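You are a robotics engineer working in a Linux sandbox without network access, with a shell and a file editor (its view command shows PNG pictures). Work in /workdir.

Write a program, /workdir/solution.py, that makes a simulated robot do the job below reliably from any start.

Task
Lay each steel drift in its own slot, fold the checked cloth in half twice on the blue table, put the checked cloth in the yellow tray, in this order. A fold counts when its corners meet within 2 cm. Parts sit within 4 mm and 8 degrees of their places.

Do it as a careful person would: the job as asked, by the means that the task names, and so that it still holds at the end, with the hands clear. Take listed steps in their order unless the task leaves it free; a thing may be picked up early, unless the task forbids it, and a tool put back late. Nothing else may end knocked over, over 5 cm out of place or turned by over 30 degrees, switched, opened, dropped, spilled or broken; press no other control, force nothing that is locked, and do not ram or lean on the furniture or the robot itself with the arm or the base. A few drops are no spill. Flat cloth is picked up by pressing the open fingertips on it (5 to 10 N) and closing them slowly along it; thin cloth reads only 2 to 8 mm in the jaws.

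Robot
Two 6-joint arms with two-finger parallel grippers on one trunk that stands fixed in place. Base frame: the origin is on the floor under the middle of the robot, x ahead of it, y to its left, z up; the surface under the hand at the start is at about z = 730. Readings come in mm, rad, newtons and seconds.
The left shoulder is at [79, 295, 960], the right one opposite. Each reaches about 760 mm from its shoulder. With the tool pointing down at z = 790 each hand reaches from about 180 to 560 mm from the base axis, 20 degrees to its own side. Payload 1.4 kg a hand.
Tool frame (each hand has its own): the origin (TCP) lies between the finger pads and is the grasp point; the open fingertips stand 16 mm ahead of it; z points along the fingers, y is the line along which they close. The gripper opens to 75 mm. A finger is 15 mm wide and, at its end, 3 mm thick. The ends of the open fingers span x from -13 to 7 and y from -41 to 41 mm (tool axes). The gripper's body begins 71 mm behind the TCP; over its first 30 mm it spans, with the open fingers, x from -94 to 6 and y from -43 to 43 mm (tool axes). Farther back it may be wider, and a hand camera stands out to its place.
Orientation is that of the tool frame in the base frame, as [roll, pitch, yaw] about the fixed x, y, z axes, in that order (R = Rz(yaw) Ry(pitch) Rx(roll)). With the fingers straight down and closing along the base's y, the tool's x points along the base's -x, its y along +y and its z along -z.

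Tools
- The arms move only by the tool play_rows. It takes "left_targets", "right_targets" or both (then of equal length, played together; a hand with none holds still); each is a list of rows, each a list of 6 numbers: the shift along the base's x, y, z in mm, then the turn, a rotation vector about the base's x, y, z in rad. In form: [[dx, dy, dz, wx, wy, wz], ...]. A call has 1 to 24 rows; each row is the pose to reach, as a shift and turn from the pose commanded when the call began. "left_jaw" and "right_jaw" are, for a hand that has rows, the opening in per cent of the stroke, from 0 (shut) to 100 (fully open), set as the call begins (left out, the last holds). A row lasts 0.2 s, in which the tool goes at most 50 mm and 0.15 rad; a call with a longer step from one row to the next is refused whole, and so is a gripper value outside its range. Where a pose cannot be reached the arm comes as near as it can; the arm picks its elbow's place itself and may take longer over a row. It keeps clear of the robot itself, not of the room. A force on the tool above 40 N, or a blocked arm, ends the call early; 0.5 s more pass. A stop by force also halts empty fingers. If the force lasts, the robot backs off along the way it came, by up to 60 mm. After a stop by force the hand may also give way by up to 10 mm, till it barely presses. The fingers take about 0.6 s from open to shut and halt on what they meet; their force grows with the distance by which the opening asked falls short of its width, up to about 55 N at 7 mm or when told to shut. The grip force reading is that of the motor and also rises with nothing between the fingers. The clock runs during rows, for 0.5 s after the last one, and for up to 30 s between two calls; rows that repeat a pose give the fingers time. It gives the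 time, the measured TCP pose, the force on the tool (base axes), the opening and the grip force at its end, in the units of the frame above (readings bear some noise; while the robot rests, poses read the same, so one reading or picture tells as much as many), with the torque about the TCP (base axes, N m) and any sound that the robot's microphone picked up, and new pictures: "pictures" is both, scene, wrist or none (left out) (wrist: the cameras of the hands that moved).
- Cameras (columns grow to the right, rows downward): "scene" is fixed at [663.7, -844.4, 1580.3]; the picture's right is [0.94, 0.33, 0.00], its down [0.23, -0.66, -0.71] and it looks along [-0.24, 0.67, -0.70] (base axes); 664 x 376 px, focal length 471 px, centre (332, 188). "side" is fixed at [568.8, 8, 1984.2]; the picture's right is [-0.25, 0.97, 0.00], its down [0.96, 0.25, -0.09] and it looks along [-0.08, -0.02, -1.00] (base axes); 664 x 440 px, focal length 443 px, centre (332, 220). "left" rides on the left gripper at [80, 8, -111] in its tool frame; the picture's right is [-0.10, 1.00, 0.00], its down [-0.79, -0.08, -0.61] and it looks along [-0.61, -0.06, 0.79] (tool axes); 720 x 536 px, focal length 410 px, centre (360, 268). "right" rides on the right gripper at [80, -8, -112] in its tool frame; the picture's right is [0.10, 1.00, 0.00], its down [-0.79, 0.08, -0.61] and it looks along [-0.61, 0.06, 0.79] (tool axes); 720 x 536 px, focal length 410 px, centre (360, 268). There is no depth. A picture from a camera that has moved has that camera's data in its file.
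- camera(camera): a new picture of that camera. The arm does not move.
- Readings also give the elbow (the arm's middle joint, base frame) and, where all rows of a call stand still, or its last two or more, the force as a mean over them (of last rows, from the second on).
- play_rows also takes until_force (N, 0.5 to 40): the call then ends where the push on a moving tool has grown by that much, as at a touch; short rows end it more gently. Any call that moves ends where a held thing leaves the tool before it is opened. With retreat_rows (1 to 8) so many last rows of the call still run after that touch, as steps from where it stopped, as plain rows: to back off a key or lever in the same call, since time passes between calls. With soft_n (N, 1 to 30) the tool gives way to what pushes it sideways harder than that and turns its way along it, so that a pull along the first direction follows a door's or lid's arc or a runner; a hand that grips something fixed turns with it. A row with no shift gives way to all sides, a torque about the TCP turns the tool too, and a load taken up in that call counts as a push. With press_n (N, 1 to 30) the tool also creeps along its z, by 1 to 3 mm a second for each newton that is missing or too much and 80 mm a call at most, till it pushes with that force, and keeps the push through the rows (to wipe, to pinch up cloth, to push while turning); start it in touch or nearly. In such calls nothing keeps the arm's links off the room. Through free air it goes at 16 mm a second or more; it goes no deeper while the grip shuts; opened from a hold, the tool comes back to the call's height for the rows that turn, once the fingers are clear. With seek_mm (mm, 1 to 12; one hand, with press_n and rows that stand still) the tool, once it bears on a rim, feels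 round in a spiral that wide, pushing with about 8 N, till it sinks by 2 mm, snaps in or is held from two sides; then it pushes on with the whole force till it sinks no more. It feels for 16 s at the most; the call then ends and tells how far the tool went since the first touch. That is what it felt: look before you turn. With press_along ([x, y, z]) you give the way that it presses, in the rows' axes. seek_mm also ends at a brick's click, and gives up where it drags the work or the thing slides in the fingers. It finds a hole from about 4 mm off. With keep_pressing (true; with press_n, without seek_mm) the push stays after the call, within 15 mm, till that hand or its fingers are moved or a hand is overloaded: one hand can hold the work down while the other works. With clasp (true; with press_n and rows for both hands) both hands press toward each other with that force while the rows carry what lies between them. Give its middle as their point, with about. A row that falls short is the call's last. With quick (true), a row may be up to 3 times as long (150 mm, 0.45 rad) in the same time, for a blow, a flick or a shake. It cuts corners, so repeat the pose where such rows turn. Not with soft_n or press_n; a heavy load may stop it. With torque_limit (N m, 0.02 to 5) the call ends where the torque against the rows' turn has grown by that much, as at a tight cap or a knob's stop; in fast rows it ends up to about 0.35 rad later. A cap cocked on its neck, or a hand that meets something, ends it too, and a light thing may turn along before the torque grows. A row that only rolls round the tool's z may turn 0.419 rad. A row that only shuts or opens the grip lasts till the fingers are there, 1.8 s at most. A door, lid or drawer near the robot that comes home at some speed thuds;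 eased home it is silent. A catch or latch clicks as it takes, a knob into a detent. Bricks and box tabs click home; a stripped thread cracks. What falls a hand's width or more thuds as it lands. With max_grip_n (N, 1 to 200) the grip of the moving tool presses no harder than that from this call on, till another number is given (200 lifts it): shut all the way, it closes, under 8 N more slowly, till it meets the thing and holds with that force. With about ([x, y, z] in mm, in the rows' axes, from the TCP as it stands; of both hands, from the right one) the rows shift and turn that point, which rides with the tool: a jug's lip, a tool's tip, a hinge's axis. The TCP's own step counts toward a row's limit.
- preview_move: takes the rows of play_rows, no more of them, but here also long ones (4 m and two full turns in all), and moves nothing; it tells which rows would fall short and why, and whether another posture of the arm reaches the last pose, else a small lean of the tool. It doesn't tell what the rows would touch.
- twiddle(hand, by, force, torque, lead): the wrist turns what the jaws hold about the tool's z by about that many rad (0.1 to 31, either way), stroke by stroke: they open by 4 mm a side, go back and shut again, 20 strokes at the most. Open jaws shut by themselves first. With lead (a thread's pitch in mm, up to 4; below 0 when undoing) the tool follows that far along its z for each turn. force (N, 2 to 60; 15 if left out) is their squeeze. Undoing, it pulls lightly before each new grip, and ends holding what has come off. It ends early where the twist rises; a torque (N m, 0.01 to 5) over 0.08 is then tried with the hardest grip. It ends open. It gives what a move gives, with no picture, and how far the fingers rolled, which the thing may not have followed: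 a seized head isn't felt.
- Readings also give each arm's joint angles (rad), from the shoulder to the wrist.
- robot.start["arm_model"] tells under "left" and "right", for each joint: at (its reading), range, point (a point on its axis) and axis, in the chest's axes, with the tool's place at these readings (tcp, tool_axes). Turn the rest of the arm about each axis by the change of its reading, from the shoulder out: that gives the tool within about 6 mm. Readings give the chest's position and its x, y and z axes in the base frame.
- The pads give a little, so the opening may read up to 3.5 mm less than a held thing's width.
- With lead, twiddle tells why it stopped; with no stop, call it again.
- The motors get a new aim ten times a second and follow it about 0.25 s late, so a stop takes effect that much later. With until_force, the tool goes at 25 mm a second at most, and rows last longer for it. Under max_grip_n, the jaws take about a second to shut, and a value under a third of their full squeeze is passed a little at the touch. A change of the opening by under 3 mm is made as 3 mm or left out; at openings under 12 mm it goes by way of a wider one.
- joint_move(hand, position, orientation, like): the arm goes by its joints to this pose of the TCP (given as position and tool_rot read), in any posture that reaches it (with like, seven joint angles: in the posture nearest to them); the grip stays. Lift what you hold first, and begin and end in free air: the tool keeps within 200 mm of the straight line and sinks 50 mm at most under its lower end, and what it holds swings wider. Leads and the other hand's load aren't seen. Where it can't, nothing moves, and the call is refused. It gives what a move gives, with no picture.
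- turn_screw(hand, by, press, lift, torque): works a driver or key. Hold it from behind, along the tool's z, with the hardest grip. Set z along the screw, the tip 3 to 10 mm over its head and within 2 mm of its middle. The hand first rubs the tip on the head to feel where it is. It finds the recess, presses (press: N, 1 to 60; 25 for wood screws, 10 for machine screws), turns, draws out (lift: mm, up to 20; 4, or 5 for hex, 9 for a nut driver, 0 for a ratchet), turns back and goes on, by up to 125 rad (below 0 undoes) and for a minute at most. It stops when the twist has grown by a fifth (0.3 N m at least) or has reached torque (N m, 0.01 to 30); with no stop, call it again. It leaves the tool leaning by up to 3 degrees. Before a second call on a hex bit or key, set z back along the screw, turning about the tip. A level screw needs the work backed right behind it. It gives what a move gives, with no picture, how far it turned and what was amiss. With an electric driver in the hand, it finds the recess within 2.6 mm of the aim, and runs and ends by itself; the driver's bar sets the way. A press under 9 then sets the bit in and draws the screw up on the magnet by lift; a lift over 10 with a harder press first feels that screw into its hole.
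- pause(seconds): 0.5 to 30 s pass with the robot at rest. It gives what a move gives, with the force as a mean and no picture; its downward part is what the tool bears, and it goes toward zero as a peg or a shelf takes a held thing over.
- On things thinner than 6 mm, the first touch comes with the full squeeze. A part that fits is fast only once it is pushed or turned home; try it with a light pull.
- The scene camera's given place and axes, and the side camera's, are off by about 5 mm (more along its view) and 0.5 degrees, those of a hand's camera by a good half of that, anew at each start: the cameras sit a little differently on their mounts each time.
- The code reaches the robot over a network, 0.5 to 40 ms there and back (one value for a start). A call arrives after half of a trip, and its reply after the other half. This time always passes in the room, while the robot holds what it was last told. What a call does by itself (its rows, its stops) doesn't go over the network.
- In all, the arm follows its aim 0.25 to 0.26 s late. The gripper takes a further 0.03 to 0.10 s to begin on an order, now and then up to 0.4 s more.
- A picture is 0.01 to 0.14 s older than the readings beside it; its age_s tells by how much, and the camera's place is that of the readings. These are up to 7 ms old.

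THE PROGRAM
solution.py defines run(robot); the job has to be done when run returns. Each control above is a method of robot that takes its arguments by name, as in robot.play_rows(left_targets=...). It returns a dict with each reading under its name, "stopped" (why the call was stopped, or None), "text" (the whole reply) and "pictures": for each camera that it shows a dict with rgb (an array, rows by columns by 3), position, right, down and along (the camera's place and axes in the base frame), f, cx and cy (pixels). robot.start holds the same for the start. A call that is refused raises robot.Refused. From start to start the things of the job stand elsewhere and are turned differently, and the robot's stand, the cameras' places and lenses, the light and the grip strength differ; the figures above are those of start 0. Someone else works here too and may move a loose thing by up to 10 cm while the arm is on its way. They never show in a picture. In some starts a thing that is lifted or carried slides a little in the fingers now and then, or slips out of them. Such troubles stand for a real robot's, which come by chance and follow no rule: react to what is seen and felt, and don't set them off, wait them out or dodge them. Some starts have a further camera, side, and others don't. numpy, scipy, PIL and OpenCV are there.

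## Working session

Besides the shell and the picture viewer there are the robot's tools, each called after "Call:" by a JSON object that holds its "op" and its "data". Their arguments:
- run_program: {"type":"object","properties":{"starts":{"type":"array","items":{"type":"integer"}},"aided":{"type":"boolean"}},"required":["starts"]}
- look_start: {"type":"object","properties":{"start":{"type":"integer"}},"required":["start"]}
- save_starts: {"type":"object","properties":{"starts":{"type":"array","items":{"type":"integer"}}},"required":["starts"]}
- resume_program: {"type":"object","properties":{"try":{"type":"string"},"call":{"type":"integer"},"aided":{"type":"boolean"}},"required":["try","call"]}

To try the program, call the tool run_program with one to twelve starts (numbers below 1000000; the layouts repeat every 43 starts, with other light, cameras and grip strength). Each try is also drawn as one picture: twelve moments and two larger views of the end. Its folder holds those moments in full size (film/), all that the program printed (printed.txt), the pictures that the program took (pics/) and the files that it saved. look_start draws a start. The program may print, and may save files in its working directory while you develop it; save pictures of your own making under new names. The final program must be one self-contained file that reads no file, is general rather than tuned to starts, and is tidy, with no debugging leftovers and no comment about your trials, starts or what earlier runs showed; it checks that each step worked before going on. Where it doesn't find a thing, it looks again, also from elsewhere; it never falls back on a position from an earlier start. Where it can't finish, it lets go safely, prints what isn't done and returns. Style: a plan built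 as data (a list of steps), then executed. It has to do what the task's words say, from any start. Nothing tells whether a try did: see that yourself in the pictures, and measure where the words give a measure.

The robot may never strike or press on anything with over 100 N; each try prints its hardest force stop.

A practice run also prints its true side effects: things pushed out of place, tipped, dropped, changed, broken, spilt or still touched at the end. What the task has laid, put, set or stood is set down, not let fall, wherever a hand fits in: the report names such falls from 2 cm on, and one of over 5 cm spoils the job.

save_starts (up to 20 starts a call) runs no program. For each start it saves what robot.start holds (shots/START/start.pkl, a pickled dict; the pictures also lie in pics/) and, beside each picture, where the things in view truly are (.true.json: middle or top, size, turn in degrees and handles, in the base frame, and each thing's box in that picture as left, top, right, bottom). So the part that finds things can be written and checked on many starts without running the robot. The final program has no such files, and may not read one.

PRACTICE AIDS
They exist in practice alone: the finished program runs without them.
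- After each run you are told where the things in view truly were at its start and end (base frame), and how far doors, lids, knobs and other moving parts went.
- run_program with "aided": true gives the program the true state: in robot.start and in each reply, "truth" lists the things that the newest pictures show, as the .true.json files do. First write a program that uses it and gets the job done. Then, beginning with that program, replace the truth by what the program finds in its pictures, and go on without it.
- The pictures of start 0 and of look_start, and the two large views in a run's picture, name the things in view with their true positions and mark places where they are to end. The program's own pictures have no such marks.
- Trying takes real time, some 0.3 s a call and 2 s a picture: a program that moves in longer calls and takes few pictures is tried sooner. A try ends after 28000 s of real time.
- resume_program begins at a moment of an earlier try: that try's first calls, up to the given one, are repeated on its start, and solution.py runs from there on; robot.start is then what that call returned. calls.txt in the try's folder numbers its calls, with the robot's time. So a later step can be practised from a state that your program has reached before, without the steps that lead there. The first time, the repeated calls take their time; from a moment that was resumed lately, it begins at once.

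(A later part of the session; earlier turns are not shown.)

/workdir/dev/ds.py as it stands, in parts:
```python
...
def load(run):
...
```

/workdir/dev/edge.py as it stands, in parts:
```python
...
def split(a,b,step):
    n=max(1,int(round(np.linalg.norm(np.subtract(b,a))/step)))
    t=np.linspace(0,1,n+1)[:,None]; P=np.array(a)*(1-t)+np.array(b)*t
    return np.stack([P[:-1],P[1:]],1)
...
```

```bash
cd /workdir; f(){ sed 's/  */ /g;s/\[ /[/g;s/np.float64//g' | cut -c1-120; }; grep -v ' ins ' runs/024_start20/dbg.txt | tail -12 | f; echo; grep -v ' ins ' runs/024_start3/dbg.txt | f | head -50 | cut -c1-70 | paste - -; python3 - <<'E'
import pickle,numpy as np
np.set_printoptions(suppress=True,precision=2,linewidth=200)
log=pickle.load(open('runs/024_start37/log.pkl','rb'))
print([l for l in log[59][2]['text'].split('\n') if 'reach' in l]); print(np.array(log[59][1]['left_targets'])[-3:], log[58][2]['left_position'],log[59][2]['left_position'],log[59][2]['left_tool_rot'],log[59][2]['left_joint angles'])
log=pickle.load(open('runs/024_start32/log.pkl','rb'))
for i in (59,60,61,62,206,207,208,209): o=log[i][2]; print(i,o['left_position'],o['left_tool_rot'],o['left_gripper_width'],o['left_ft_force'],len(log[i][1]['left_targets']),np.array(log[i][1]['left_targets'][-1]))
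E
```

```text
316 survey 0 [('tiny', (1.1))]
318 hover tiny ('tiny', np.float32(0.64), (1.5))
323 picked False 40.0
334 survey 0 [('tiny', (1.1))]
336 hover tiny ('tiny', np.float32(0.65), (1.6))
341 picked False 39.6
352 survey 0 [('tiny', (1.2))]
354 hover tiny ('tiny', np.float32(0.66), (1.6))
359 picked False 39.6
370 survey 0 [('tiny', (1.2))]
372 hover tiny ('tiny', np.float32(0.66), (1.6))
376 picked False 39.6

26 board [597.3 284. 746. ] -0.01	34 survey 0 [('long', (1.1)), ('medium', (1.4)), ('short', (1.2))]
36 hover long ('long', np.float32(0.58), (1.3))	40 picked False 3.7
51 survey 0 [('long', (1.1)), ('medium', (1.4)), ('short', (1.2))]	53 hover long ('long', np.float32(0.57), (1.3))
59 picked False 3.7	70 survey 0 [('long', (1.1)), ('medium', (1.4)), ('short', (1.2)), ('t
72 hover long ('long', np.float32(0.57), (1.3))	76 picked False 3.7
81 hover medium ('medium', np.float32(0.68), (1.6))	87 picked True 17.1
98 seated medium 0.74 0.74 [-1.4 -0.6 0. ]	100 hover short ('short', np.float32(0.67), (1.6))
105 picked True 17.1	116 seated short 0.76 0.76 [-1.5 0.8 0. ]
124 survey 0 [('long', (1.1)), ('tiny', (1.6)), ('stubby', (1.2))]	126 hover stubby ('stubby', np.float32(0.54), (1.1))
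129 picked False 39.7	140 survey 0 [('long', (1.2)), ('tiny', (1.6))]
152 survey 1 [('long', (1.0)), ('stubby', (1.1)), ('tiny', (1.4))]	154 hover stubby ('stubby', np.float32(0.56), (1.0))
157 hover tiny ('tiny', np.float32(0.66), (1.5))	162 picked True 16.7
173 seated tiny 0.67 0.69 [-1.6 0.7 -0. ]	175 seated tiny 0.65 0.68 [-1.5 0.7 0. ]
177 hover tiny ('tiny', np.float32(0.66), (1.7))	183 picked True 16.7
194 seated tiny 0.66 0.66 [-1.6 -0.1 -0. ]	196 hover long ('long', np.float32(0.65), (1.5))
204 picked True 17.1	215 seated long 0.69 0.69 [-1.5 -0.6 -0. ]
217 seated medium 0.74 0.74 [-1.3 -0.6 0. ]	219 seated short 0.75 0.75 [-1.5 0.9 0. ]
221 hover stubby ('stubby', np.float32(0.58), (1.1))	235 hover stubby ('stubby', np.float32(0.62), (1.3))
240 picked True 17.1	251 seated stubby 0.72 0.72 [-2.1 0.5 0. ]
253 seated tiny 0.65 0.65 [-1.6 -0.1 -0. ]	254 done
["left hand out of reach, approached as far as the arm can: row 21 (row 21: the arm would meet the robot's body; short by 3.0 mm and 0.105 rad)"]
[[-53.92 -17.37  -4.74  -0.08   0.32   1.37]
 [-52.36 -20.09  -4.24  -0.08   0.34   1.5 ]
 [-50.23 -22.46  -3.82  -0.08   0.37   1.62]] [253.7, 331.4, 799.2] [199.0, 318.1, 794.9] [-2.889, -0.023, -2.932] [-0.372, 0.054, 0.0, 2.639, 0.511, 1.325, -0.168]
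59 [323.2, 228.0, 766.0] [3.124, 0.32, -2.056] 40.0 [-1.6, 0.7, 0.5] 2 [ 3.15 -0.28  1.7   0.   -0.   -0.  ]
60 [325.6, 227.6, 767.7] [3.129, 0.319, -2.053] 40.0 [-0.3, 0.2, -0.7] 2 [ 5.14 -1.92  6.42 -0.02 -0.02 -0.  ]
61 [322.5, 228.3, 747.6] [3.121, 0.311, -2.06] 40.0 [-0.7, -0.9, 1.3] 5 [ -9.1    2.74 -29.98   0.01   0.03  -0.  ]
62 [322.5, 228.4, 747.3] [3.122, 0.31, -2.058] 39.9 [-1.7, 0.1, 5.0] 3 [-1.41  0.38 -5.1   0.    0.    0.  ]
206 [620.5, 92.3, 786.1] [3.128, 0.599, 3.079] 16.7 [2.8, -1.5, -1.2] 4 [15.01 -5.43 54.76 -0.03 -0.07  0.  ]
207 [387.2, 310.7, 787.1] [3.129, 0.602, 3.11] 16.7 [1.6, -0.3, -0.4] 18 [-235.67  220.51  -11.17    0.02    0.01    0.03]
208 [386.8, 310.7, 747.6] [3.121, 0.598, 3.1] 16.7 [-0.3, -0.5, -0.2] 7 [ -4.19  -0.76 -48.62   0.01   0.02  -0.  ]
209 [386.6, 310.3, 747.2] [3.12, 0.602, 3.098] 16.7 [-0.5, 1.4, 3.9] 3 [-4.81 -0.7  -6.96 -0.    0.02  0.  ]
```

```bash
cd /workdir && ls && wc -l src/*.py && cat mk.sh && cat src/10_geom.py src/20_table.py
```

```text
__pycache__
dev
mk.sh
pics
runs
shots
solution.py
src
start0
  224 src/10_geom.py
  124 src/20_table.py
  330 src/30_arm.py
   37 src/40_survey.py
  180 src/50_board.py
  271 src/55_drifts.py
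   56 src/60_cloth.py
 1222 total
#!/bin/bash
cd /workdir; cat src/[1-6]*.py dev/rec.py $1 > solution.py; python3 -m py_compile solution.py
import copy
from collections import namedtuple

import cv2
import numpy as np
from scipy.ndimage import gaussian_filter1d
from scipy.optimize import least_squares
from scipy.spatial.transform import Rotation

TABLE = 730.0
UP = np.array([0.0, 0.0, 1.0])


class Trouble(Exception):
    """A step cannot be finished."""


# ---------------------------------------------------------------- geometry

def rot(vector):
    return cv2.Rodrigues(np.asarray(vector, float))[0]


def rotvec(matrix):
    return Rotation.from_matrix(matrix).as_rotvec()


def norm(v):
    return np.linalg.norm(v, axis=-1)


def unit(v):
    return np.asarray(v, float) / (norm(v)[..., None] + 1e-12)


def heading(v):
    return np.arctan2(v[1], v[0])


def wrap(angle, period=2 * np.pi):
    return (angle + period / 2) % period - period / 2


def at(xy, z):
    return np.array([xy[0], xy[1], z], float)


class Pose:
    """A frame: origin p and axes in the columns of R."""

    def __init__(self, p, R):
        self.p, self.R = np.array(p, float), np.array(R, float)

    def __call__(self, points):
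        return np.asarray(points, float) @ self.R.T + self.p

    def __mul__(self, other):
        return Pose(self(other.p), self.R @ other.R)

    def inv(self):
        return Pose(-self.R.T @ self.p, self.R.T)

    def moved(self, step):
        """Shifted by step[:3] and turned by step[3:], both in the outer axes."""
        return Pose(self.p + step[:3], rot(step[3:]) @ self.R)

    def shifted(self, shift):
        return Pose(self.p + shift, self.R)

    def step_to(self, other):
        return np.r_[other.p - self.p, rotvec(other.R @ self.R.T)]

    @property
    def yaw(self):
        return heading(self.R[:, 0])


def flat_pose(p, yaw):
    return Pose(p, rot(UP * yaw))


# ---------------------------------------------------------------- pictures

def blur(image, sigma):
    return cv2.GaussianBlur(image, (0, 0), sigma)


def masked_blur(image, weight, sigma):
    return blur(image * weight, sigma) / (blur(weight, sigma) + 1e-4)


def disk(radius):
    return cv2.getStructuringElement(cv2.MORPH_ELLIPSE, (2 * radius + 1,) * 2)


def sample(image, uv, border=cv2.BORDER_CONSTANT):
    uv = np.asarray(uv, np.float32)
    out = cv2.remap(image, uv.reshape(len(uv), -1, 2), None, cv2.INTER_LINEAR, borderMode=border)
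    return out.reshape(uv.shape[:-1] + image.shape[2:])


def fill(mask, uv, value=1):
    """Paint the convex hull of image points."""
    hull = cv2.convexHull(np.clip(uv * 8, -3e4, 3e4).astype(np.int32).reshape(-1, 2))
    cv2.fillConvexPoly(mask, hull, value, shift=3)
    return mask


class View:
    """A picture with its pinhole camera."""

    def __init__(self, picture):
        u, _, vt = np.linalg.svd(np.array([picture[k] for k in ("right", "down", "along")], float).T)
        self.pose = Pose(picture["position"], u @ vt)
        self.f = picture["f"]
        self.centre = np.array([picture["cx"], picture["cy"]]) - 0.5
        self.rgb = np.asarray(picture["rgb"])[..., :3]
        self.log = np.log(blur(self.rgb.astype(np.float32), 0.7) + 8)
        self.hidden = self.blank()

    def blank(self):
        return np.zeros(self.rgb.shape[:2], np.uint8)

    def seen_from(self, pose):
        view = copy.copy(self)
        view.pose = pose
        return view

    def project(self, points):
        q = (np.asarray(points, float) - self.pose.p) @ self.pose.R
        return self.f * q[..., :2] / np.maximum(q[..., 2:], 5.0) + self.centre

    def hit(self, uv, z):
        """Where the rays through these pixels meet the level plane at height z."""
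        uv = np.asarray(uv, float)
        ray = np.concatenate([(uv - self.centre) / self.f, np.ones(uv.shape[:-1] + (1,))], -1) @ self.pose.R.T
        return self.pose.p + ray * (z - self.pose.p[2]) / np.minimum(ray[..., 2:], -1e-3)

    def shows(self, points, hidden=None):
        free = (self.hidden if hidden is None else hidden) == 0
        return sample(free.astype(np.float32), self.project(points)) > 0.99


# ---------------------------------------------------------------- fitting models to edges

def pieces(a, b, length):
    """The line from a to b, cut into pieces of about this length."""
    t = np.linspace(0, 1, max(1, round(norm(np.subtract(b, a)) / length)) + 1)[:, None]
    points = np.asarray(a) * (1 - t) + np.asarray(b) * t
    return np.stack([points[:-1], points[1:]], 1)


def normals(segments):
    along = unit(segments[:, 1] - segments[:, 0])
    return np.c_[-along[:, 1], along[:, 0]]


def edge_strength(view, segments, polarity, reach):
    """Contrast (0 to 1) across each segment, at half-pixel offsets along its normal."""
    offsets = np.arange(-2 * reach - 2, 2 * reach + 3) / 2
    t = np.linspace(0.1, 0.9, 7)[None, :, None]
    line = segments[:, None, 0] * (1 - t) + segments[:, None, 1] * t
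    uv = line[:, :, None] + offsets[None, None, :, None] * normals(segments)[:, None, None]
    profile = sample(view.log, uv, cv2.BORDER_REPLICATE).mean(1)
    slope = profile[:, 4:] - profile[:, :-4]
    contrast = np.sqrt((slope ** 2).mean(2))
    contrast[slope.mean(2) * polarity[:, None] < 0] = 0
    return contrast / (contrast + 0.08)


def fit_edges(view, outline, place, sigma, rounds=3, search=1.0):
    """Fit a model's edges to a picture.

    outline(x) gives the visible edge pieces and their polarity, place(x, pieces) their pixels;
    x starts at zero with standard deviations sigma. Returns x, its covariance, and the pieces
    with the contrast found on each.
    """
    rng = np.random.default_rng(0)
    sigma = np.asarray(sigma, float)
    x = np.zeros(len(sigma))
    for turn in range(rounds + 1):
        edges, polarity = outline(x * sigma)
        if len(edges) < 4:
            return x * sigma, np.diag(sigma ** 2), edges, np.zeros(len(edges))
        segments = place(x * sigma, edges)
        n = normals(segments)
        jac = np.stack([((place((x + 0.01 * e) * sigma, edges) - segments).mean(1) * n).sum(1) / 0.01
                        for e in np.eye(len(x))], 1)
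        spread = search * 0.35 ** turn if turn < rounds else 0.0
        width = spread * np.median(norm(jac))
        reach = int(np.clip(3 * spread * np.percentile(norm(jac), 90), 4, 60))
        strength = edge_strength(view, segments, polarity, reach)
        weight = np.clip(norm(segments[:, 1] - segments[:, 0]) / 14, 0, 1.5)
        rows = np.arange(len(edges))

        def index(offset):
            return np.clip(np.rint(2 * (offset + reach)).astype(int), 0, 4 * reach)

        step, cloud = np.zeros(len(x)), np.eye(len(x)) * spread ** 2
        for k in range(9 if width > 0.5 else 0):
            soft = gaussian_filter1d(strength ** 2, max(1.0, 0.5 * width * 0.7 ** k), axis=1)
            trials = step + rng.standard_normal((500 if k else 3000, len(x))) @ np.linalg.cholesky(cloud).T
            trials[0] = step
            score = soft[rows, index(trials @ jac.T)] @ weight - 0.1 * ((x + trials) ** 2).sum(1)
            best = trials[np.argsort(-score)[:25]]
            step = best[0]
            cloud = 1.3 * (best - step).T @ (best - step) / 25 + 1e-9 * np.eye(len(x))
        offsets = np.arange(-2 * reach, 2 * reach + 1) / 2
        for window in (1.5, 1.2, 1.0, 1.0):
            near = np.exp(-0.5 * ((offsets - (jac @ step)[:, None]) / window) ** 2)
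            contrast = 0.08 * strength / (1 - strength)
            peak = np.clip((contrast * near).argmax(1), 1, 4 * reach - 1)
            for _ in range(2):
                peak = np.clip(peak + np.sign(contrast[rows, peak + 1] - contrast[rows, peak - 1]).astype(int)
                               * (contrast[rows, peak] < np.maximum(contrast[rows, peak + 1], contrast[rows, peak - 1])),
                               1, 4 * reach - 1)
            a, b, c = (contrast[rows, peak + i] for i in (-1, 0, 1))
            target = offsets[peak] + 0.5 * np.clip((c - a) / (2 * np.maximum(2 * b - a - c, 1e-6)), -1, 1)
            trust = 8 * weight * strength[rows, peak] ** 2 / (1 + ((target - jac @ step) / window) ** 2) ** 2
            information = jac.T @ (jac * trust[:, None]) + np.eye(len(x))
            step = np.linalg.solve(information, jac.T @ (trust * target) - x)
        x = x + step
    found = strength[rows, index(jac @ step)]
    return x * sigma, np.linalg.inv(information) * np.outer(sigma, sigma), edges, found


# ---------------------------------------------------------------- the table top as a reference

CELL = 2.0
PLAN_VIEW = np.dstack(np.meshgrid(np.arange(120, 980, CELL), np.arange(-700, 700, CELL), TABLE,
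                                  indexing="ij")).astype(np.float32)
TABLE_SIZE = np.array([580.0, 1000.0])


def cell_of(points):
    """Column and row in the plan view."""
    return ((np.asarray(points)[..., :2] - PLAN_VIEW[0, 0, :2]) / CELL)[..., ::-1]


def point_of(cells):
    return np.asarray(cells, float)[..., ::-1] * CELL + PLAN_VIEW[0, 0, :2]


def warmth(log):
    """Red against blue: shows the table's stains and ignores shadows."""
    return log[..., 0] - log[..., 2]


def smooth_part(view, scale):
    """Pixels away from sharp edges, and so from the things on the table."""
    light = blur(view.log.mean(2), scale)
    slope = np.hypot(cv2.Sobel(light, cv2.CV_32F, 1, 0), cv2.Sobel(light, cv2.CV_32F, 0, 1)) / 8
    sharp = cv2.morphologyEx((slope > 0.035).astype(np.uint8), cv2.MORPH_CLOSE, disk(round(5 * scale)))
    return ((cv2.dilate(sharp, disk(round(2 * scale))) | view.hidden) == 0).astype(np.float32)


def shift_of_stains(slope, ray):
    """How the tint seen along each ray answers to a shift and turn of the camera."""
    slope = np.c_[slope, -(slope * ray[:, :2]).sum(1) / ray[:, 2]]
    return np.c_[slope, np.cross(ray, slope)]


Fix = namedtuple("Fix", "pose covariance agreement scene_tilt")


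class Table:
    """The table top as the scene camera shows it. Hand cameras are located against its stains."""

    def __init__(self, scene):
        self.eye = scene.pose
        tint = sample(warmth(scene.log), scene.project(PLAN_VIEW))
        xs, ys = PLAN_VIEW[:, 0, 0], PLAN_VIEW[0, :, 1]
        far = self.wall(xs, np.median(tint[:, abs(ys) < 300], 1), 740)
        self.far_corner = np.array([far, self.wall(ys, np.median(tint[abs(xs - far + 80) < 60], 0), 380)])
        self.near_corner = self.far_corner - TABLE_SIZE
        self.top = self.holds(PLAN_VIEW, 12)
        self.tint = np.median(tint[self.top & (PLAN_VIEW[..., 1] > -250)])
        self.sum, self.weight = np.zeros_like(tint), np.zeros_like(tint)
        self.add(scene)

    @staticmethod
    def wall(places, tint, beyond):
        rise = gaussian_filter1d(tint, 2, order=1)
        return places[np.argmax(rise * (places > beyond))]

    def holds(self, points, margin=0.0):
        xy = np.asarray(points)[..., :2]
        return ((xy > self.near_corner + margin) & (xy < self.far_corner - margin)).all(-1)

    def add(self, scene):
        """Take in the bare table that this picture shows."""
        uv = scene.project(PLAN_VIEW)
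        tint, light = sample(warmth(scene.log), uv), sample(scene.log.mean(2), uv)
        other = (blur(tint, 1.5) > self.tint + 0.3) | (light < np.median(light[self.top]) - 0.6)
        other = cv2.morphologyEx(other.astype(np.uint8), cv2.MORPH_OPEN, disk(2))
        other = cv2.dilate(cv2.morphologyEx(other, cv2.MORPH_CLOSE, disk(8)), disk(4))
        bare = self.top & (other == 0) & (sample(smooth_part(scene, 0.6), uv) > 0.9)
        _, labels, stats, _ = cv2.connectedComponentsWithStats(bare.astype(np.uint8))
        bare &= stats[labels, cv2.CC_STAT_AREA] > 400
        self.sum += tint * bare
        self.weight += bare

    def locate(self, view, sigma):
        """The camera pose at which the picture agrees with the table, or None."""
        tint, usable = blur(warmth(view.log), 1.2), smooth_part(view, 1.4)
        seen = np.argwhere(sample(usable, view.project(PLAN_VIEW[::8, ::8])) * self.weight[::8, ::8]) * 8
        if len(seen) < 30:
            return None
        low, high = np.maximum(seen.min(0) - 24, 0), seen.max(0) + 24
        box = np.s_[low[0]:high[0], low[1]:high[1]]
        points, known = PLAN_VIEW[box], self.weight[box] > 0
        stains = self.sum[box] / np.maximum(self.weight[box], 1)
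        prior = np.diag(1 / np.asarray(sigma, float) ** 2)
        x = np.zeros(6)
        for scale in [8] * 5 * int(sigma[0] > 8) + [4, 4, 4, 2, 2, 1, 1, 1]:
            pose = view.pose.moved(x)
            uv = view.seen_from(pose).project(points)
            ray = points - pose.p.astype(np.float32)
            both = (known & (sample(usable, uv) > 0.9) & (-ray[..., 2] > 0.35 * norm(ray))).astype(np.float32)

            def shrink(image):
                return cv2.resize(image, None, fx=1 / scale, fy=1 / scale, interpolation=cv2.INTER_AREA)

            weight = shrink(both)
            use = weight > 0.5
            if use.sum() < 25:
                return None
            a, b = (shrink(image * both) / (weight + 1e-6) for image in (sample(tint, uv), stains))
            fine_a, fine_b = masked_blur(a, weight, 1.2), masked_blur(b, weight, 1.2)
            a, b = fine_a - masked_blur(a, weight, 6), fine_b - masked_blur(b, weight, 6)
            gain = np.median(abs(b[use])) / (np.median(abs(a[use])) + 1e-9)
            error = a * gain - b
            local = masked_blur(error ** 2, weight, 2.5)[use]
            noise = np.median(local) + 1e-9
            fit = 1 / (1 + (local / noise / 2) ** 2)
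            slope = np.stack(np.gradient((fine_a * gain + fine_b) / 2, CELL * scale), -1)[use]
            ray = shrink(ray)[use]
            jac = shift_of_stains(slope, ray)
            trust = fit / noise / 25
            information = jac.T @ (jac * trust[:, None]) + prior
            x = x + np.linalg.solve(information, jac.T @ (error[use] * trust) - prior @ x)
        a, b = a[use], b[use]
        agreement = (fit * a * b).sum() / np.sqrt((fit * a * a).sum() * (fit * b * b).sum() + 1e-18)
        covariance = np.linalg.inv(information)
        tilt = -shift_of_stains(slope, ray + pose.p - self.eye.p)[:, 3:5]
        tilt = np.c_[tilt, error[use]]
        tilt -= jac @ np.linalg.solve(information - 0.99 * prior, jac.T @ (tilt * trust[:, None]))
        return Fix(view.pose.moved(x), covariance, agreement, tilt[:, :2].T @ (tilt * trust[:, None]))
```

```bash
cd /workdir && cat src/30_arm.py src/40_survey.py
```

```text
# ---------------------------------------------------------------- the arms

STROKE = 75.0
TIP = np.array([0.0, 0.0, 16.0])
FINGER = np.array([[-49.3, 1.89, -34.87], [-5.2, -0.4, 15.4], [5.42, 0.43, 15.76], [6.21, 2.39, 15.83],
                   [6.49, 7.14, -11.96], [7.23, 23.52, -52.97], [4.9, 23.6, -61.3]])
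HAND = np.array([[x, y, z] for y in (-1, 1) for x, y, z in (
    (0, 42 * y, 16), (5, 55 * y, -58), (-94, 46 * y, -71), (-94, 46 * y, -110), (100, 32 * y, -100),
    (100, 32 * y, -135), (-85, 38 * y, -200), (-5, 38 * y, -200))])
JOINTS = [0, 1, 3, 4, 5, 6]
JOINT_PLAY = np.array([0.003, 0.011, 0.006, 0.004, 0.004, 0.004])
JOINT_STIFFNESS = np.array([75.0, 75.0, 75.0, 15.0, 15.0, 15.0]) * 1000


def hand_pose(p, yaw=0.0, tilt=0.0):
    """Fingers down, closing across the heading yaw, their tips swung along it by tilt."""
    return Pose(p, rot(UP * yaw) @ rot([0, -tilt, 0]) @ np.diag([-1.0, 1.0, -1.0]))


def tips_at(p, yaw=0.0, tilt=0.0):
    pose = hand_pose(p, yaw, tilt)
    return pose.shifted(-pose.R @ TIP)


def finger(side, opening):
    return (FINGER + [0, opening / 2, 0]) * [1, side, 1]


def cross_matrix(v):
    return np.array([[0, -v[2], v[1]], [v[2], 0, -v[0]], [-v[1], v[0], 0]])


class Arm:
    """One arm. Its poses are true ones, in the table's frame: the readings are corrected
    by a model of the joints' errors that is learnt from the hand camera's pictures."""

    def __init__(self, name, start):
        self.name, self.side = name, 1 if name == "left" else -1
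        model = start["arm_model"][name]
        chest = Pose(start["chest position"], np.array(start["chest axes"]).T)
        self.rest, self.limits = np.array(model["at"])[JOINTS], np.array(model["range"])[JOINTS].T
        self.points, self.axes = chest(model["point"])[JOINTS], unit(np.array(model["axis"])[JOINTS] @ chest.R.T)
        u, _, vt = np.linalg.svd(np.array(model["tool_axes"]).T)
        self.tool = chest * Pose(model["tcp"], u @ vt)
        self.fixes, self.finger_fits, self.load = [], [], 0.0
        self.learn()
        self.take(start)
        self.aim = self.read
        self.drawn_mount = self.mount = self.read.inv() * View(start["pictures"][name]).pose

    def take(self, reply):
        self.read = Pose(reply[self.name + "_position"],
                         Rotation.from_euler("xyz", reply[self.name + "_tool_rot"]).as_matrix())
        self.q = self.solve(self.read, np.array(reply[self.name + "_joint angles"])[JOINTS])[0]
        self.opening = reply[self.name + "_gripper_width"]
        self.force = np.array(reply[self.name + "_ft_force"])

    def forward(self, q):
        """The tool's pose as it would be read, and its Jacobian."""
        link, points, axes = Pose(np.zeros(3), np.eye(3)), [], []
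        for point, axis, angle in zip(self.points, self.axes, q - self.rest):
            points.append(link(point))
            axes.append(link.R @ axis)
            turn = rot(axis * angle)
            link = link * Pose(point - turn @ point, turn)
        tool = link * self.tool
        return tool, np.vstack([np.cross(axes, tool.p - points).T, np.transpose(axes)])

    def solve(self, pose, q, correct=False):
        scale = np.array([1, 1, 1, 200, 200, 200])
        for _ in range(25):
            tool, jac = self.forward(q)
            miss = (tool.moved(self.error(q)) if correct else tool).step_to(pose) * scale
            if norm(miss) < 0.03:
                break
            jac = jac * scale[:, None]
            step = np.linalg.solve(jac.T @ jac + 30 * np.eye(6), jac.T @ miss)
            q = q + step * min(1, 0.5 / abs(step).max())
            q[2] = max(q[2], 0.1)
        return q, norm(miss)

    def joints_for(self, pose, bend=0.3):
        """Joint readings that truly give this pose, or None if it is out of reach."""
        swing = heading(pose.p - self.points[0])
        twist = wrap(swing - heading(pose.R[:, 1]) + np.pi / 2)
        guess = np.array([-self.side * swing, 0.7, 1.3, 1.1, np.pi / 2, -self.side * twist])
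        q, miss = self.solve(pose, guess, True)
        inside = (q > self.limits[0] + 0.05).all() and (q < self.limits[1] - 0.05).all()
        return q if miss < 1 and inside and q[2] > bend and self.clear_of_body(self.forward(q)[0]) else None

    def clear_of_body(self, read):
        """Whether camera and gripper keep off the arm's own foot and the beam that it stands on."""
        camera = [80, 8 * self.side, -111]
        x, y, z = read([camera] + [[0, across, back] for across in (-38, 38) for back in (10, -50, -110)]).T
        beam = np.hypot(np.maximum(x - 160, 0), np.maximum(abs(z - 815) - 20, 0))
        foot = np.hypot(x - self.points[0][0], y - self.points[0][1]) - 65 + np.maximum(z - 1000, 0)
        return min(beam.min(), foot.min()) > 31

    def bend(self, q, force):
        """How much farther the soft joints must be told to go for the tool to push with this force."""
        return self.forward(q)[1][:3].T @ (force + UP * self.load) / JOINT_STIFFNESS

    def error_terms(self, q):
        """Unit causes of error: those that hold everywhere, and those near this posture only."""
        tool, jac = self.forward(q)
        frame = np.eye(6)
        frame[:3, 3:] = -cross_matrix(tool.p - [500, 0, TABLE])
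        growth = np.r_[tool.p - [500, 0, TABLE], 0, 0, 0][:, None]
        return np.hstack([0.04 * jac, 0.04 * jac * jac[2] / 500, frame * [12, 12, 3, 0.006, 0.006, 0.012],
                          0.01 * growth, np.kron(np.diag([2, 0.006]), tool.R)]), 0.003 * jac

    @staticmethod
    def nearness(a, b):
        return np.exp(-((a[:, None] - b[None]) ** 2).sum(2) / 0.6)

    def learn(self):
        """Fit the errors to the pictures so far, as a Gaussian process."""
        fixes = self.fixes[:8] + self.fixes[8:][-24:]
        self.known = np.array([q for q, _, _ in fixes]).reshape(-1, 6)
        self.wide, self.near = np.zeros((0, 25)), np.zeros((0, 6))
        errors, noise = np.zeros((len(fixes), 6)), np.zeros((6 * len(fixes),) * 2)
        for i, (q, camera, covariance) in enumerate(fixes):
            wide, near = self.error_terms(q)
            self.wide, self.near = np.vstack([self.wide, wide]), np.vstack([self.near, near])
            tool = camera * self.mount.inv()
            errors[i] = self.forward(q)[0].step_to(tool)
            lever = np.eye(6)
            lever[:3, 3:] = -cross_matrix(tool.p - camera.p)
            noise[6 * i:6 * i + 6, 6 * i:6 * i + 6] = (4 * lever @ covariance @ lever.T
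                                                       + np.diag([0.4] * 3 + [0.0015] * 3) ** 2)
        local = np.kron(self.nearness(self.known, self.known), np.ones((6, 6))) * (self.near @ self.near.T)
        self.weights = np.linalg.solve(self.wide @ self.wide.T + local + noise, errors.ravel())

    def error(self, q):
        wide, near = self.error_terms(q)
        local = np.repeat(self.nearness(q[None], self.known)[0], 6) * self.weights
        return wide @ (self.wide.T @ self.weights) + near @ (self.near.T @ local)

    @property
    def pose(self):
        return self.read.moved(self.error(self.q))

    def view(self, picture):
        """This hand's picture, with the gripper marked as hidden."""
        view = View(picture).seen_from(self.mount)
        for side in (-1, 1):
            fill(view.hidden, view.project(np.vstack([finger(side, self.opening),
                                                      [[-45, side * (self.opening / 2 + 30), -62]]])))
        fill(view.hidden, view.project([[x, y, z] for x, z in ((7, -66), (-60, -37), (7, -100))
                                        for y in (-75, 75)]))
        view.hidden = cv2.dilate(view.hidden, disk(4))
        return view.seen_from(self.pose * self.mount)

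    def find_mount(self, view):
        """Find how the camera sits on the hand, from the outline of the open fingers."""
        edges, polarity = [], []
        for side in (-1, 1):
            corners = finger(side, self.opening)
            for a, b, count in zip(corners, corners[1:], (4, 1, 1, 3, 4)):
                edges += list(pieces(a, b, norm(b - a) / count))
                polarity += [-side] * count
        edges = np.array(edges)

        def mount(x):
            return self.drawn_mount * Pose(x[:3], rot(x[3:]))

        step, _, _, found = fit_edges(view, lambda x: (edges, np.array(polarity)),
                                      lambda x, e: view.seen_from(mount(x)).project(e),
                                      [2.5, 2.5, 6] + [0.005] * 3)
        if np.percentile(found, 25) > 0.4:
            self.finger_fits.append(step)
            self.mount = mount(np.median(self.finger_fits, axis=0))


class Rig:
    """The robot: moves its arms in true coordinates and takes located pictures."""

    def __init__(self, robot):
        self.robot = robot
        self.left, self.right = self.arms = [Arm(name, robot.start) for name in ("left", "right")]
        self.table, self.pictures = None, {}

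    def play(self, paths, jaw=None, **options):
        """Play poses (as read) for each arm. Returns why the call stopped, or None."""
        count = max(len(path) for path in paths.values())
        for first in range(0, count, 24):
            rows = {}
            for arm, path in paths.items():
                part = [path[min(i, len(path) - 1)] for i in range(first, min(count, first + 24))]
                rows[arm.name + "_targets"] = [arm.aim.step_to(pose).tolist() for pose in part]
                arm.aim = part[-1]
                if jaw is not None:
                    rows[arm.name + "_jaw"] = float(np.clip(100 * jaw / STROKE, 0, 100))
            reply = self.robot.play_rows(**rows, **options)
            self.pictures = reply["pictures"]
            for arm in self.arms:
                arm.take(reply)
            if reply["stopped"] or "out of reach" in reply["text"]:
                for arm in paths:
                    arm.aim = arm.read
            if reply["stopped"]:
                return reply["stopped"]
        return None

    def move(self, goals, pace=35.0, hold=0, **options):
        """Take each arm through its list of true poses, all in step, at pace mm a row."""
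        stops = {}
        for arm, poses in goals.items():
            joints = [arm.joints_for(pose, 0.15) for pose in poses]
            if any(q is None for q in joints):
                raise Trouble(f"a pose is out of the {arm.name} arm's reach")
            stops[arm] = [arm.solve(arm.aim, arm.q)[0]]
            lag = stops[arm][0] - arm.q - arm.bend(arm.q, 0)
            for before, q in zip([arm.q] + joints, joints):
                way = np.sign(q - before)
                keep = (abs(q - before) < 0.0015) | ((abs(q - before) < 0.05) & (lag * way > JOINT_PLAY))
                lag = np.where(keep, lag, way * JOINT_PLAY)
                stops[arm].append(q + lag + arm.bend(q, 0))
        paths = {arm: [] for arm in goals}
        for leg in range(len(stops[arm]) - 1):
            def between(arm, t):
                return arm.forward(stops[arm][leg] * (1 - t) + stops[arm][leg + 1] * t)[0]

            count = 1
            for arm in goals:
                poses = [between(arm, t) for t in np.linspace(0, 1, 5)]
                steps = np.array([a.step_to(b) for a, b in zip(poses, poses[1:])])
                count = max(count, 4 * norm(steps[:, :3]).max() / pace, 4 * norm(steps[:, 3:]).max() / 0.13)
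            for arm in goals:
                paths[arm] += [between(arm, t) for t in np.linspace(0, 1, int(np.ceil(count)) + 1)[1:]]
        return self.play({arm: path + path[-1:] * hold for arm, path in paths.items()}, **options)

    def press(self, goals, force, rows=4, **options):
        """Push with this force (a vector) at these poses."""
        paths = {}
        for arm, pose in goals.items():
            q = arm.joints_for(pose, 0.15)
            if q is None:
                raise Trouble(f"a pose is out of the {arm.name} arm's reach")
            friction = JOINT_PLAY * np.clip((arm.bend(q, force) - arm.bend(q, 0)) / 0.01, -1, 1)
            start, end = arm.solve(arm.aim, arm.q)[0], q + arm.bend(q, force) + friction
            paths[arm] = [arm.forward(start + (end - start) * t)[0] for t in np.arange(1, rows + 1) / rows]
        return self.play({arm: path + path[-1:] for arm, path in paths.items()}, **options)

    def overhang(self, pose):
        """How far the hand at this pose is too near the far wall and the left one."""
        return np.maximum(pose(HAND)[:, :2].max(0) - self.table.far_corner + [22, 18], 0)

    def reaches(self, arm, *poses, bend=0.55):
        return all(not self.overhang(pose).any() and arm.joints_for(pose, bend) is not None for pose in poses)

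    def way(self, arm, start, goal):
        """Poses from start to goal that keep the fingers near the straight line and the hand off the walls."""
        a, b = arm.solve(start, arm.q, True)[0], arm.joints_for(goal, 0.15)
        if b is None:
            raise Trouble(f"a pose is out of the {arm.name} arm's reach")
        poses = []
        for t in np.linspace(0, 1, int(max(norm(goal.p - start.p) / 60, abs(b - a).max() / 0.35)) + 2)[1:-1]:
            q = a + (b - a) * t
            swung = arm.forward(q)[0].moved(arm.error(q))
            straight = Pose(start.p + (goal.p - start.p) * t, swung.R)
            choices = [straight, Pose(at(swung.p, straight.p[2]), swung.R)]
            choices += [straight.shifted([out, 0, 0]) for out in (20, 40, 60, 90)]
            choices = [pose.shifted(-at(self.overhang(pose), 0)) for pose in choices]
            poses += [pose for pose in choices if arm.joints_for(pose, 0.2) is not None][:1]
        return poses + [goal]

    def travel(self, arm, *stops, **options):
        poses = [arm.pose]
        for stop in stops:
            poses += self.way(arm, poses[-1], stop)
        return self.move({arm: poses[1:]}, **options)

    def settle(self, goals, within=1.0, tries=3):
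        """Work against the joints' friction till each arm is at its goal."""
        for _ in range(tries):
            misses = {arm: arm.pose.step_to(goal) for arm, goal in goals.items()}
            off = {arm: [goals[arm]] for arm, miss in misses.items()
                   if norm(miss[:3]) > within or norm(miss[3:]) > 0.01 * within}
            if not off:
                return
            self.move(off, hold=1)

    def stay(self, arms, rows, **options):
        return self.play({arm: [arm.aim] * rows for arm in arms}, **options)

    def park(self, *arms):
        self.move({arm: [hand_pose([250, arm.side * 340, 930])] for arm in arms})

    def scene(self):
        view = View(self.robot.camera(camera="scene")["pictures"]["scene"])
        return view.seen_from(self.table.eye) if self.table else view

    def snap(self, arm):
        self.stay([arm], 1, pictures="wrist")
        return arm.view(self.pictures[arm.name])

    def look(self, arm):
        """A picture of this hand's camera, located against the table where that shows."""
        view = self.snap(arm)
        if arm.opening > 70 and len(arm.finger_fits) < 5:
            arm.find_mount(view)
            view = arm.view(self.pictures[arm.name])
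        return self.place(arm, arm.q, view)

    def look_at(self, arm, target, focus, yaws=(0.0, -0.5, 0.5, -1.0, 1.0)):
        """Look with the target at the point focus of the tool's frame. None if no such pose is in reach."""
        for tilts in ((0.1, 0.0, 0.2, -0.1), (0.3, -0.2, 0.4, -0.3, 0.5)):
            for yaw in yaws:
                for tilt in tilts:
                    pose = hand_pose(target, yaw, tilt)
                    pose = pose.shifted(-pose.R @ focus)
                    if self.reaches(arm, pose):
                        self.travel(arm, pose, jaw=STROKE)
                        return self.look(arm)
        return None

    def place(self, arm, q, view):
        rough = len(arm.fixes) < 3
        fix = self.table.locate(view, [30] * 3 + [0.08] * 3 if rough else [6] * 3 + [0.02] * 3)
        if rough and fix and fix.agreement < 0.9:
            fix = self.table.locate(view.seen_from(fix.pose), [30] * 3 + [0.08] * 3)
        view.fix = fix if fix and fix.agreement > 0.82 else None
        if view.fix:
            arm.fixes.append((q, fix.pose, fix.covariance))
            arm.learn()
            view.pose = arm.forward(q)[0].moved(arm.error(q)) * arm.mount
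        return view


# ---------------------------------------------------------------- getting to know the arms

def calibrate(rig):
    """Map the table, then let both hands look at it from several sides to learn their true poses."""
    rig.park(*rig.arms)
    scene = rig.scene()
    table = rig.table = Table(scene)
    near, middle = table.near_corner[0], table.far_corner[1] - TABLE_SIZE[1] / 2
    looks = {rig.left: [(500, 250, 900, 0.0, 0.2), (near + 90, middle + 230, 880, 0.0, 0.0),
                        (near + 170, middle + 400, 880, -0.9, 0.0), (near + 190, middle + 130, 880, 0.9, 0.0),
                        (560, 200, 820, -0.3, 0.4)],
             rig.right: [(500, -250, 900, 0.0, 0.2), (400, 0, 880, 0.9, 0.0), (380, -230, 860, 1.8, 0.0),
                         (560, -130, 820, 0.3, 0.4)]}
    taken = []
    for arm, places in looks.items():
        for *p, yaw, tilt in places:
            pose = hand_pose(p, yaw, tilt)
            if arm.joints_for(pose) is not None:
                rig.move({arm: [pose]}, jaw=STROKE)
                taken.append((arm, arm.q, rig.look(arm)))
        rig.park(arm)
    for _ in range(3):
        tilt = sum((view.fix.scene_tilt for _, _, view in taken if view.fix), np.eye(2, 3) / 0.01 ** 2)
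        scene.pose = scene.pose.moved(np.r_[0, 0, 0, 2 * np.linalg.solve(tilt[:, :2], tilt[:, 2]), 0])
        rig.table = Table(scene)
        for arm in rig.arms:
            arm.fixes = []
        for arm, q, view in sorted(taken, key=lambda look: look[2].fix is None):
            if not view.fix and arm.fixes:
                view.pose = arm.forward(q)[0].moved(arm.error(q)) * arm.mount
            rig.place(arm, q, view)
    for arm in rig.arms:
        if len(arm.fixes) < 2:
            raise Trouble(f"the {arm.name} hand's camera cannot find the table")
    return [view for arm, _, view in taken if arm is rig.left]
```

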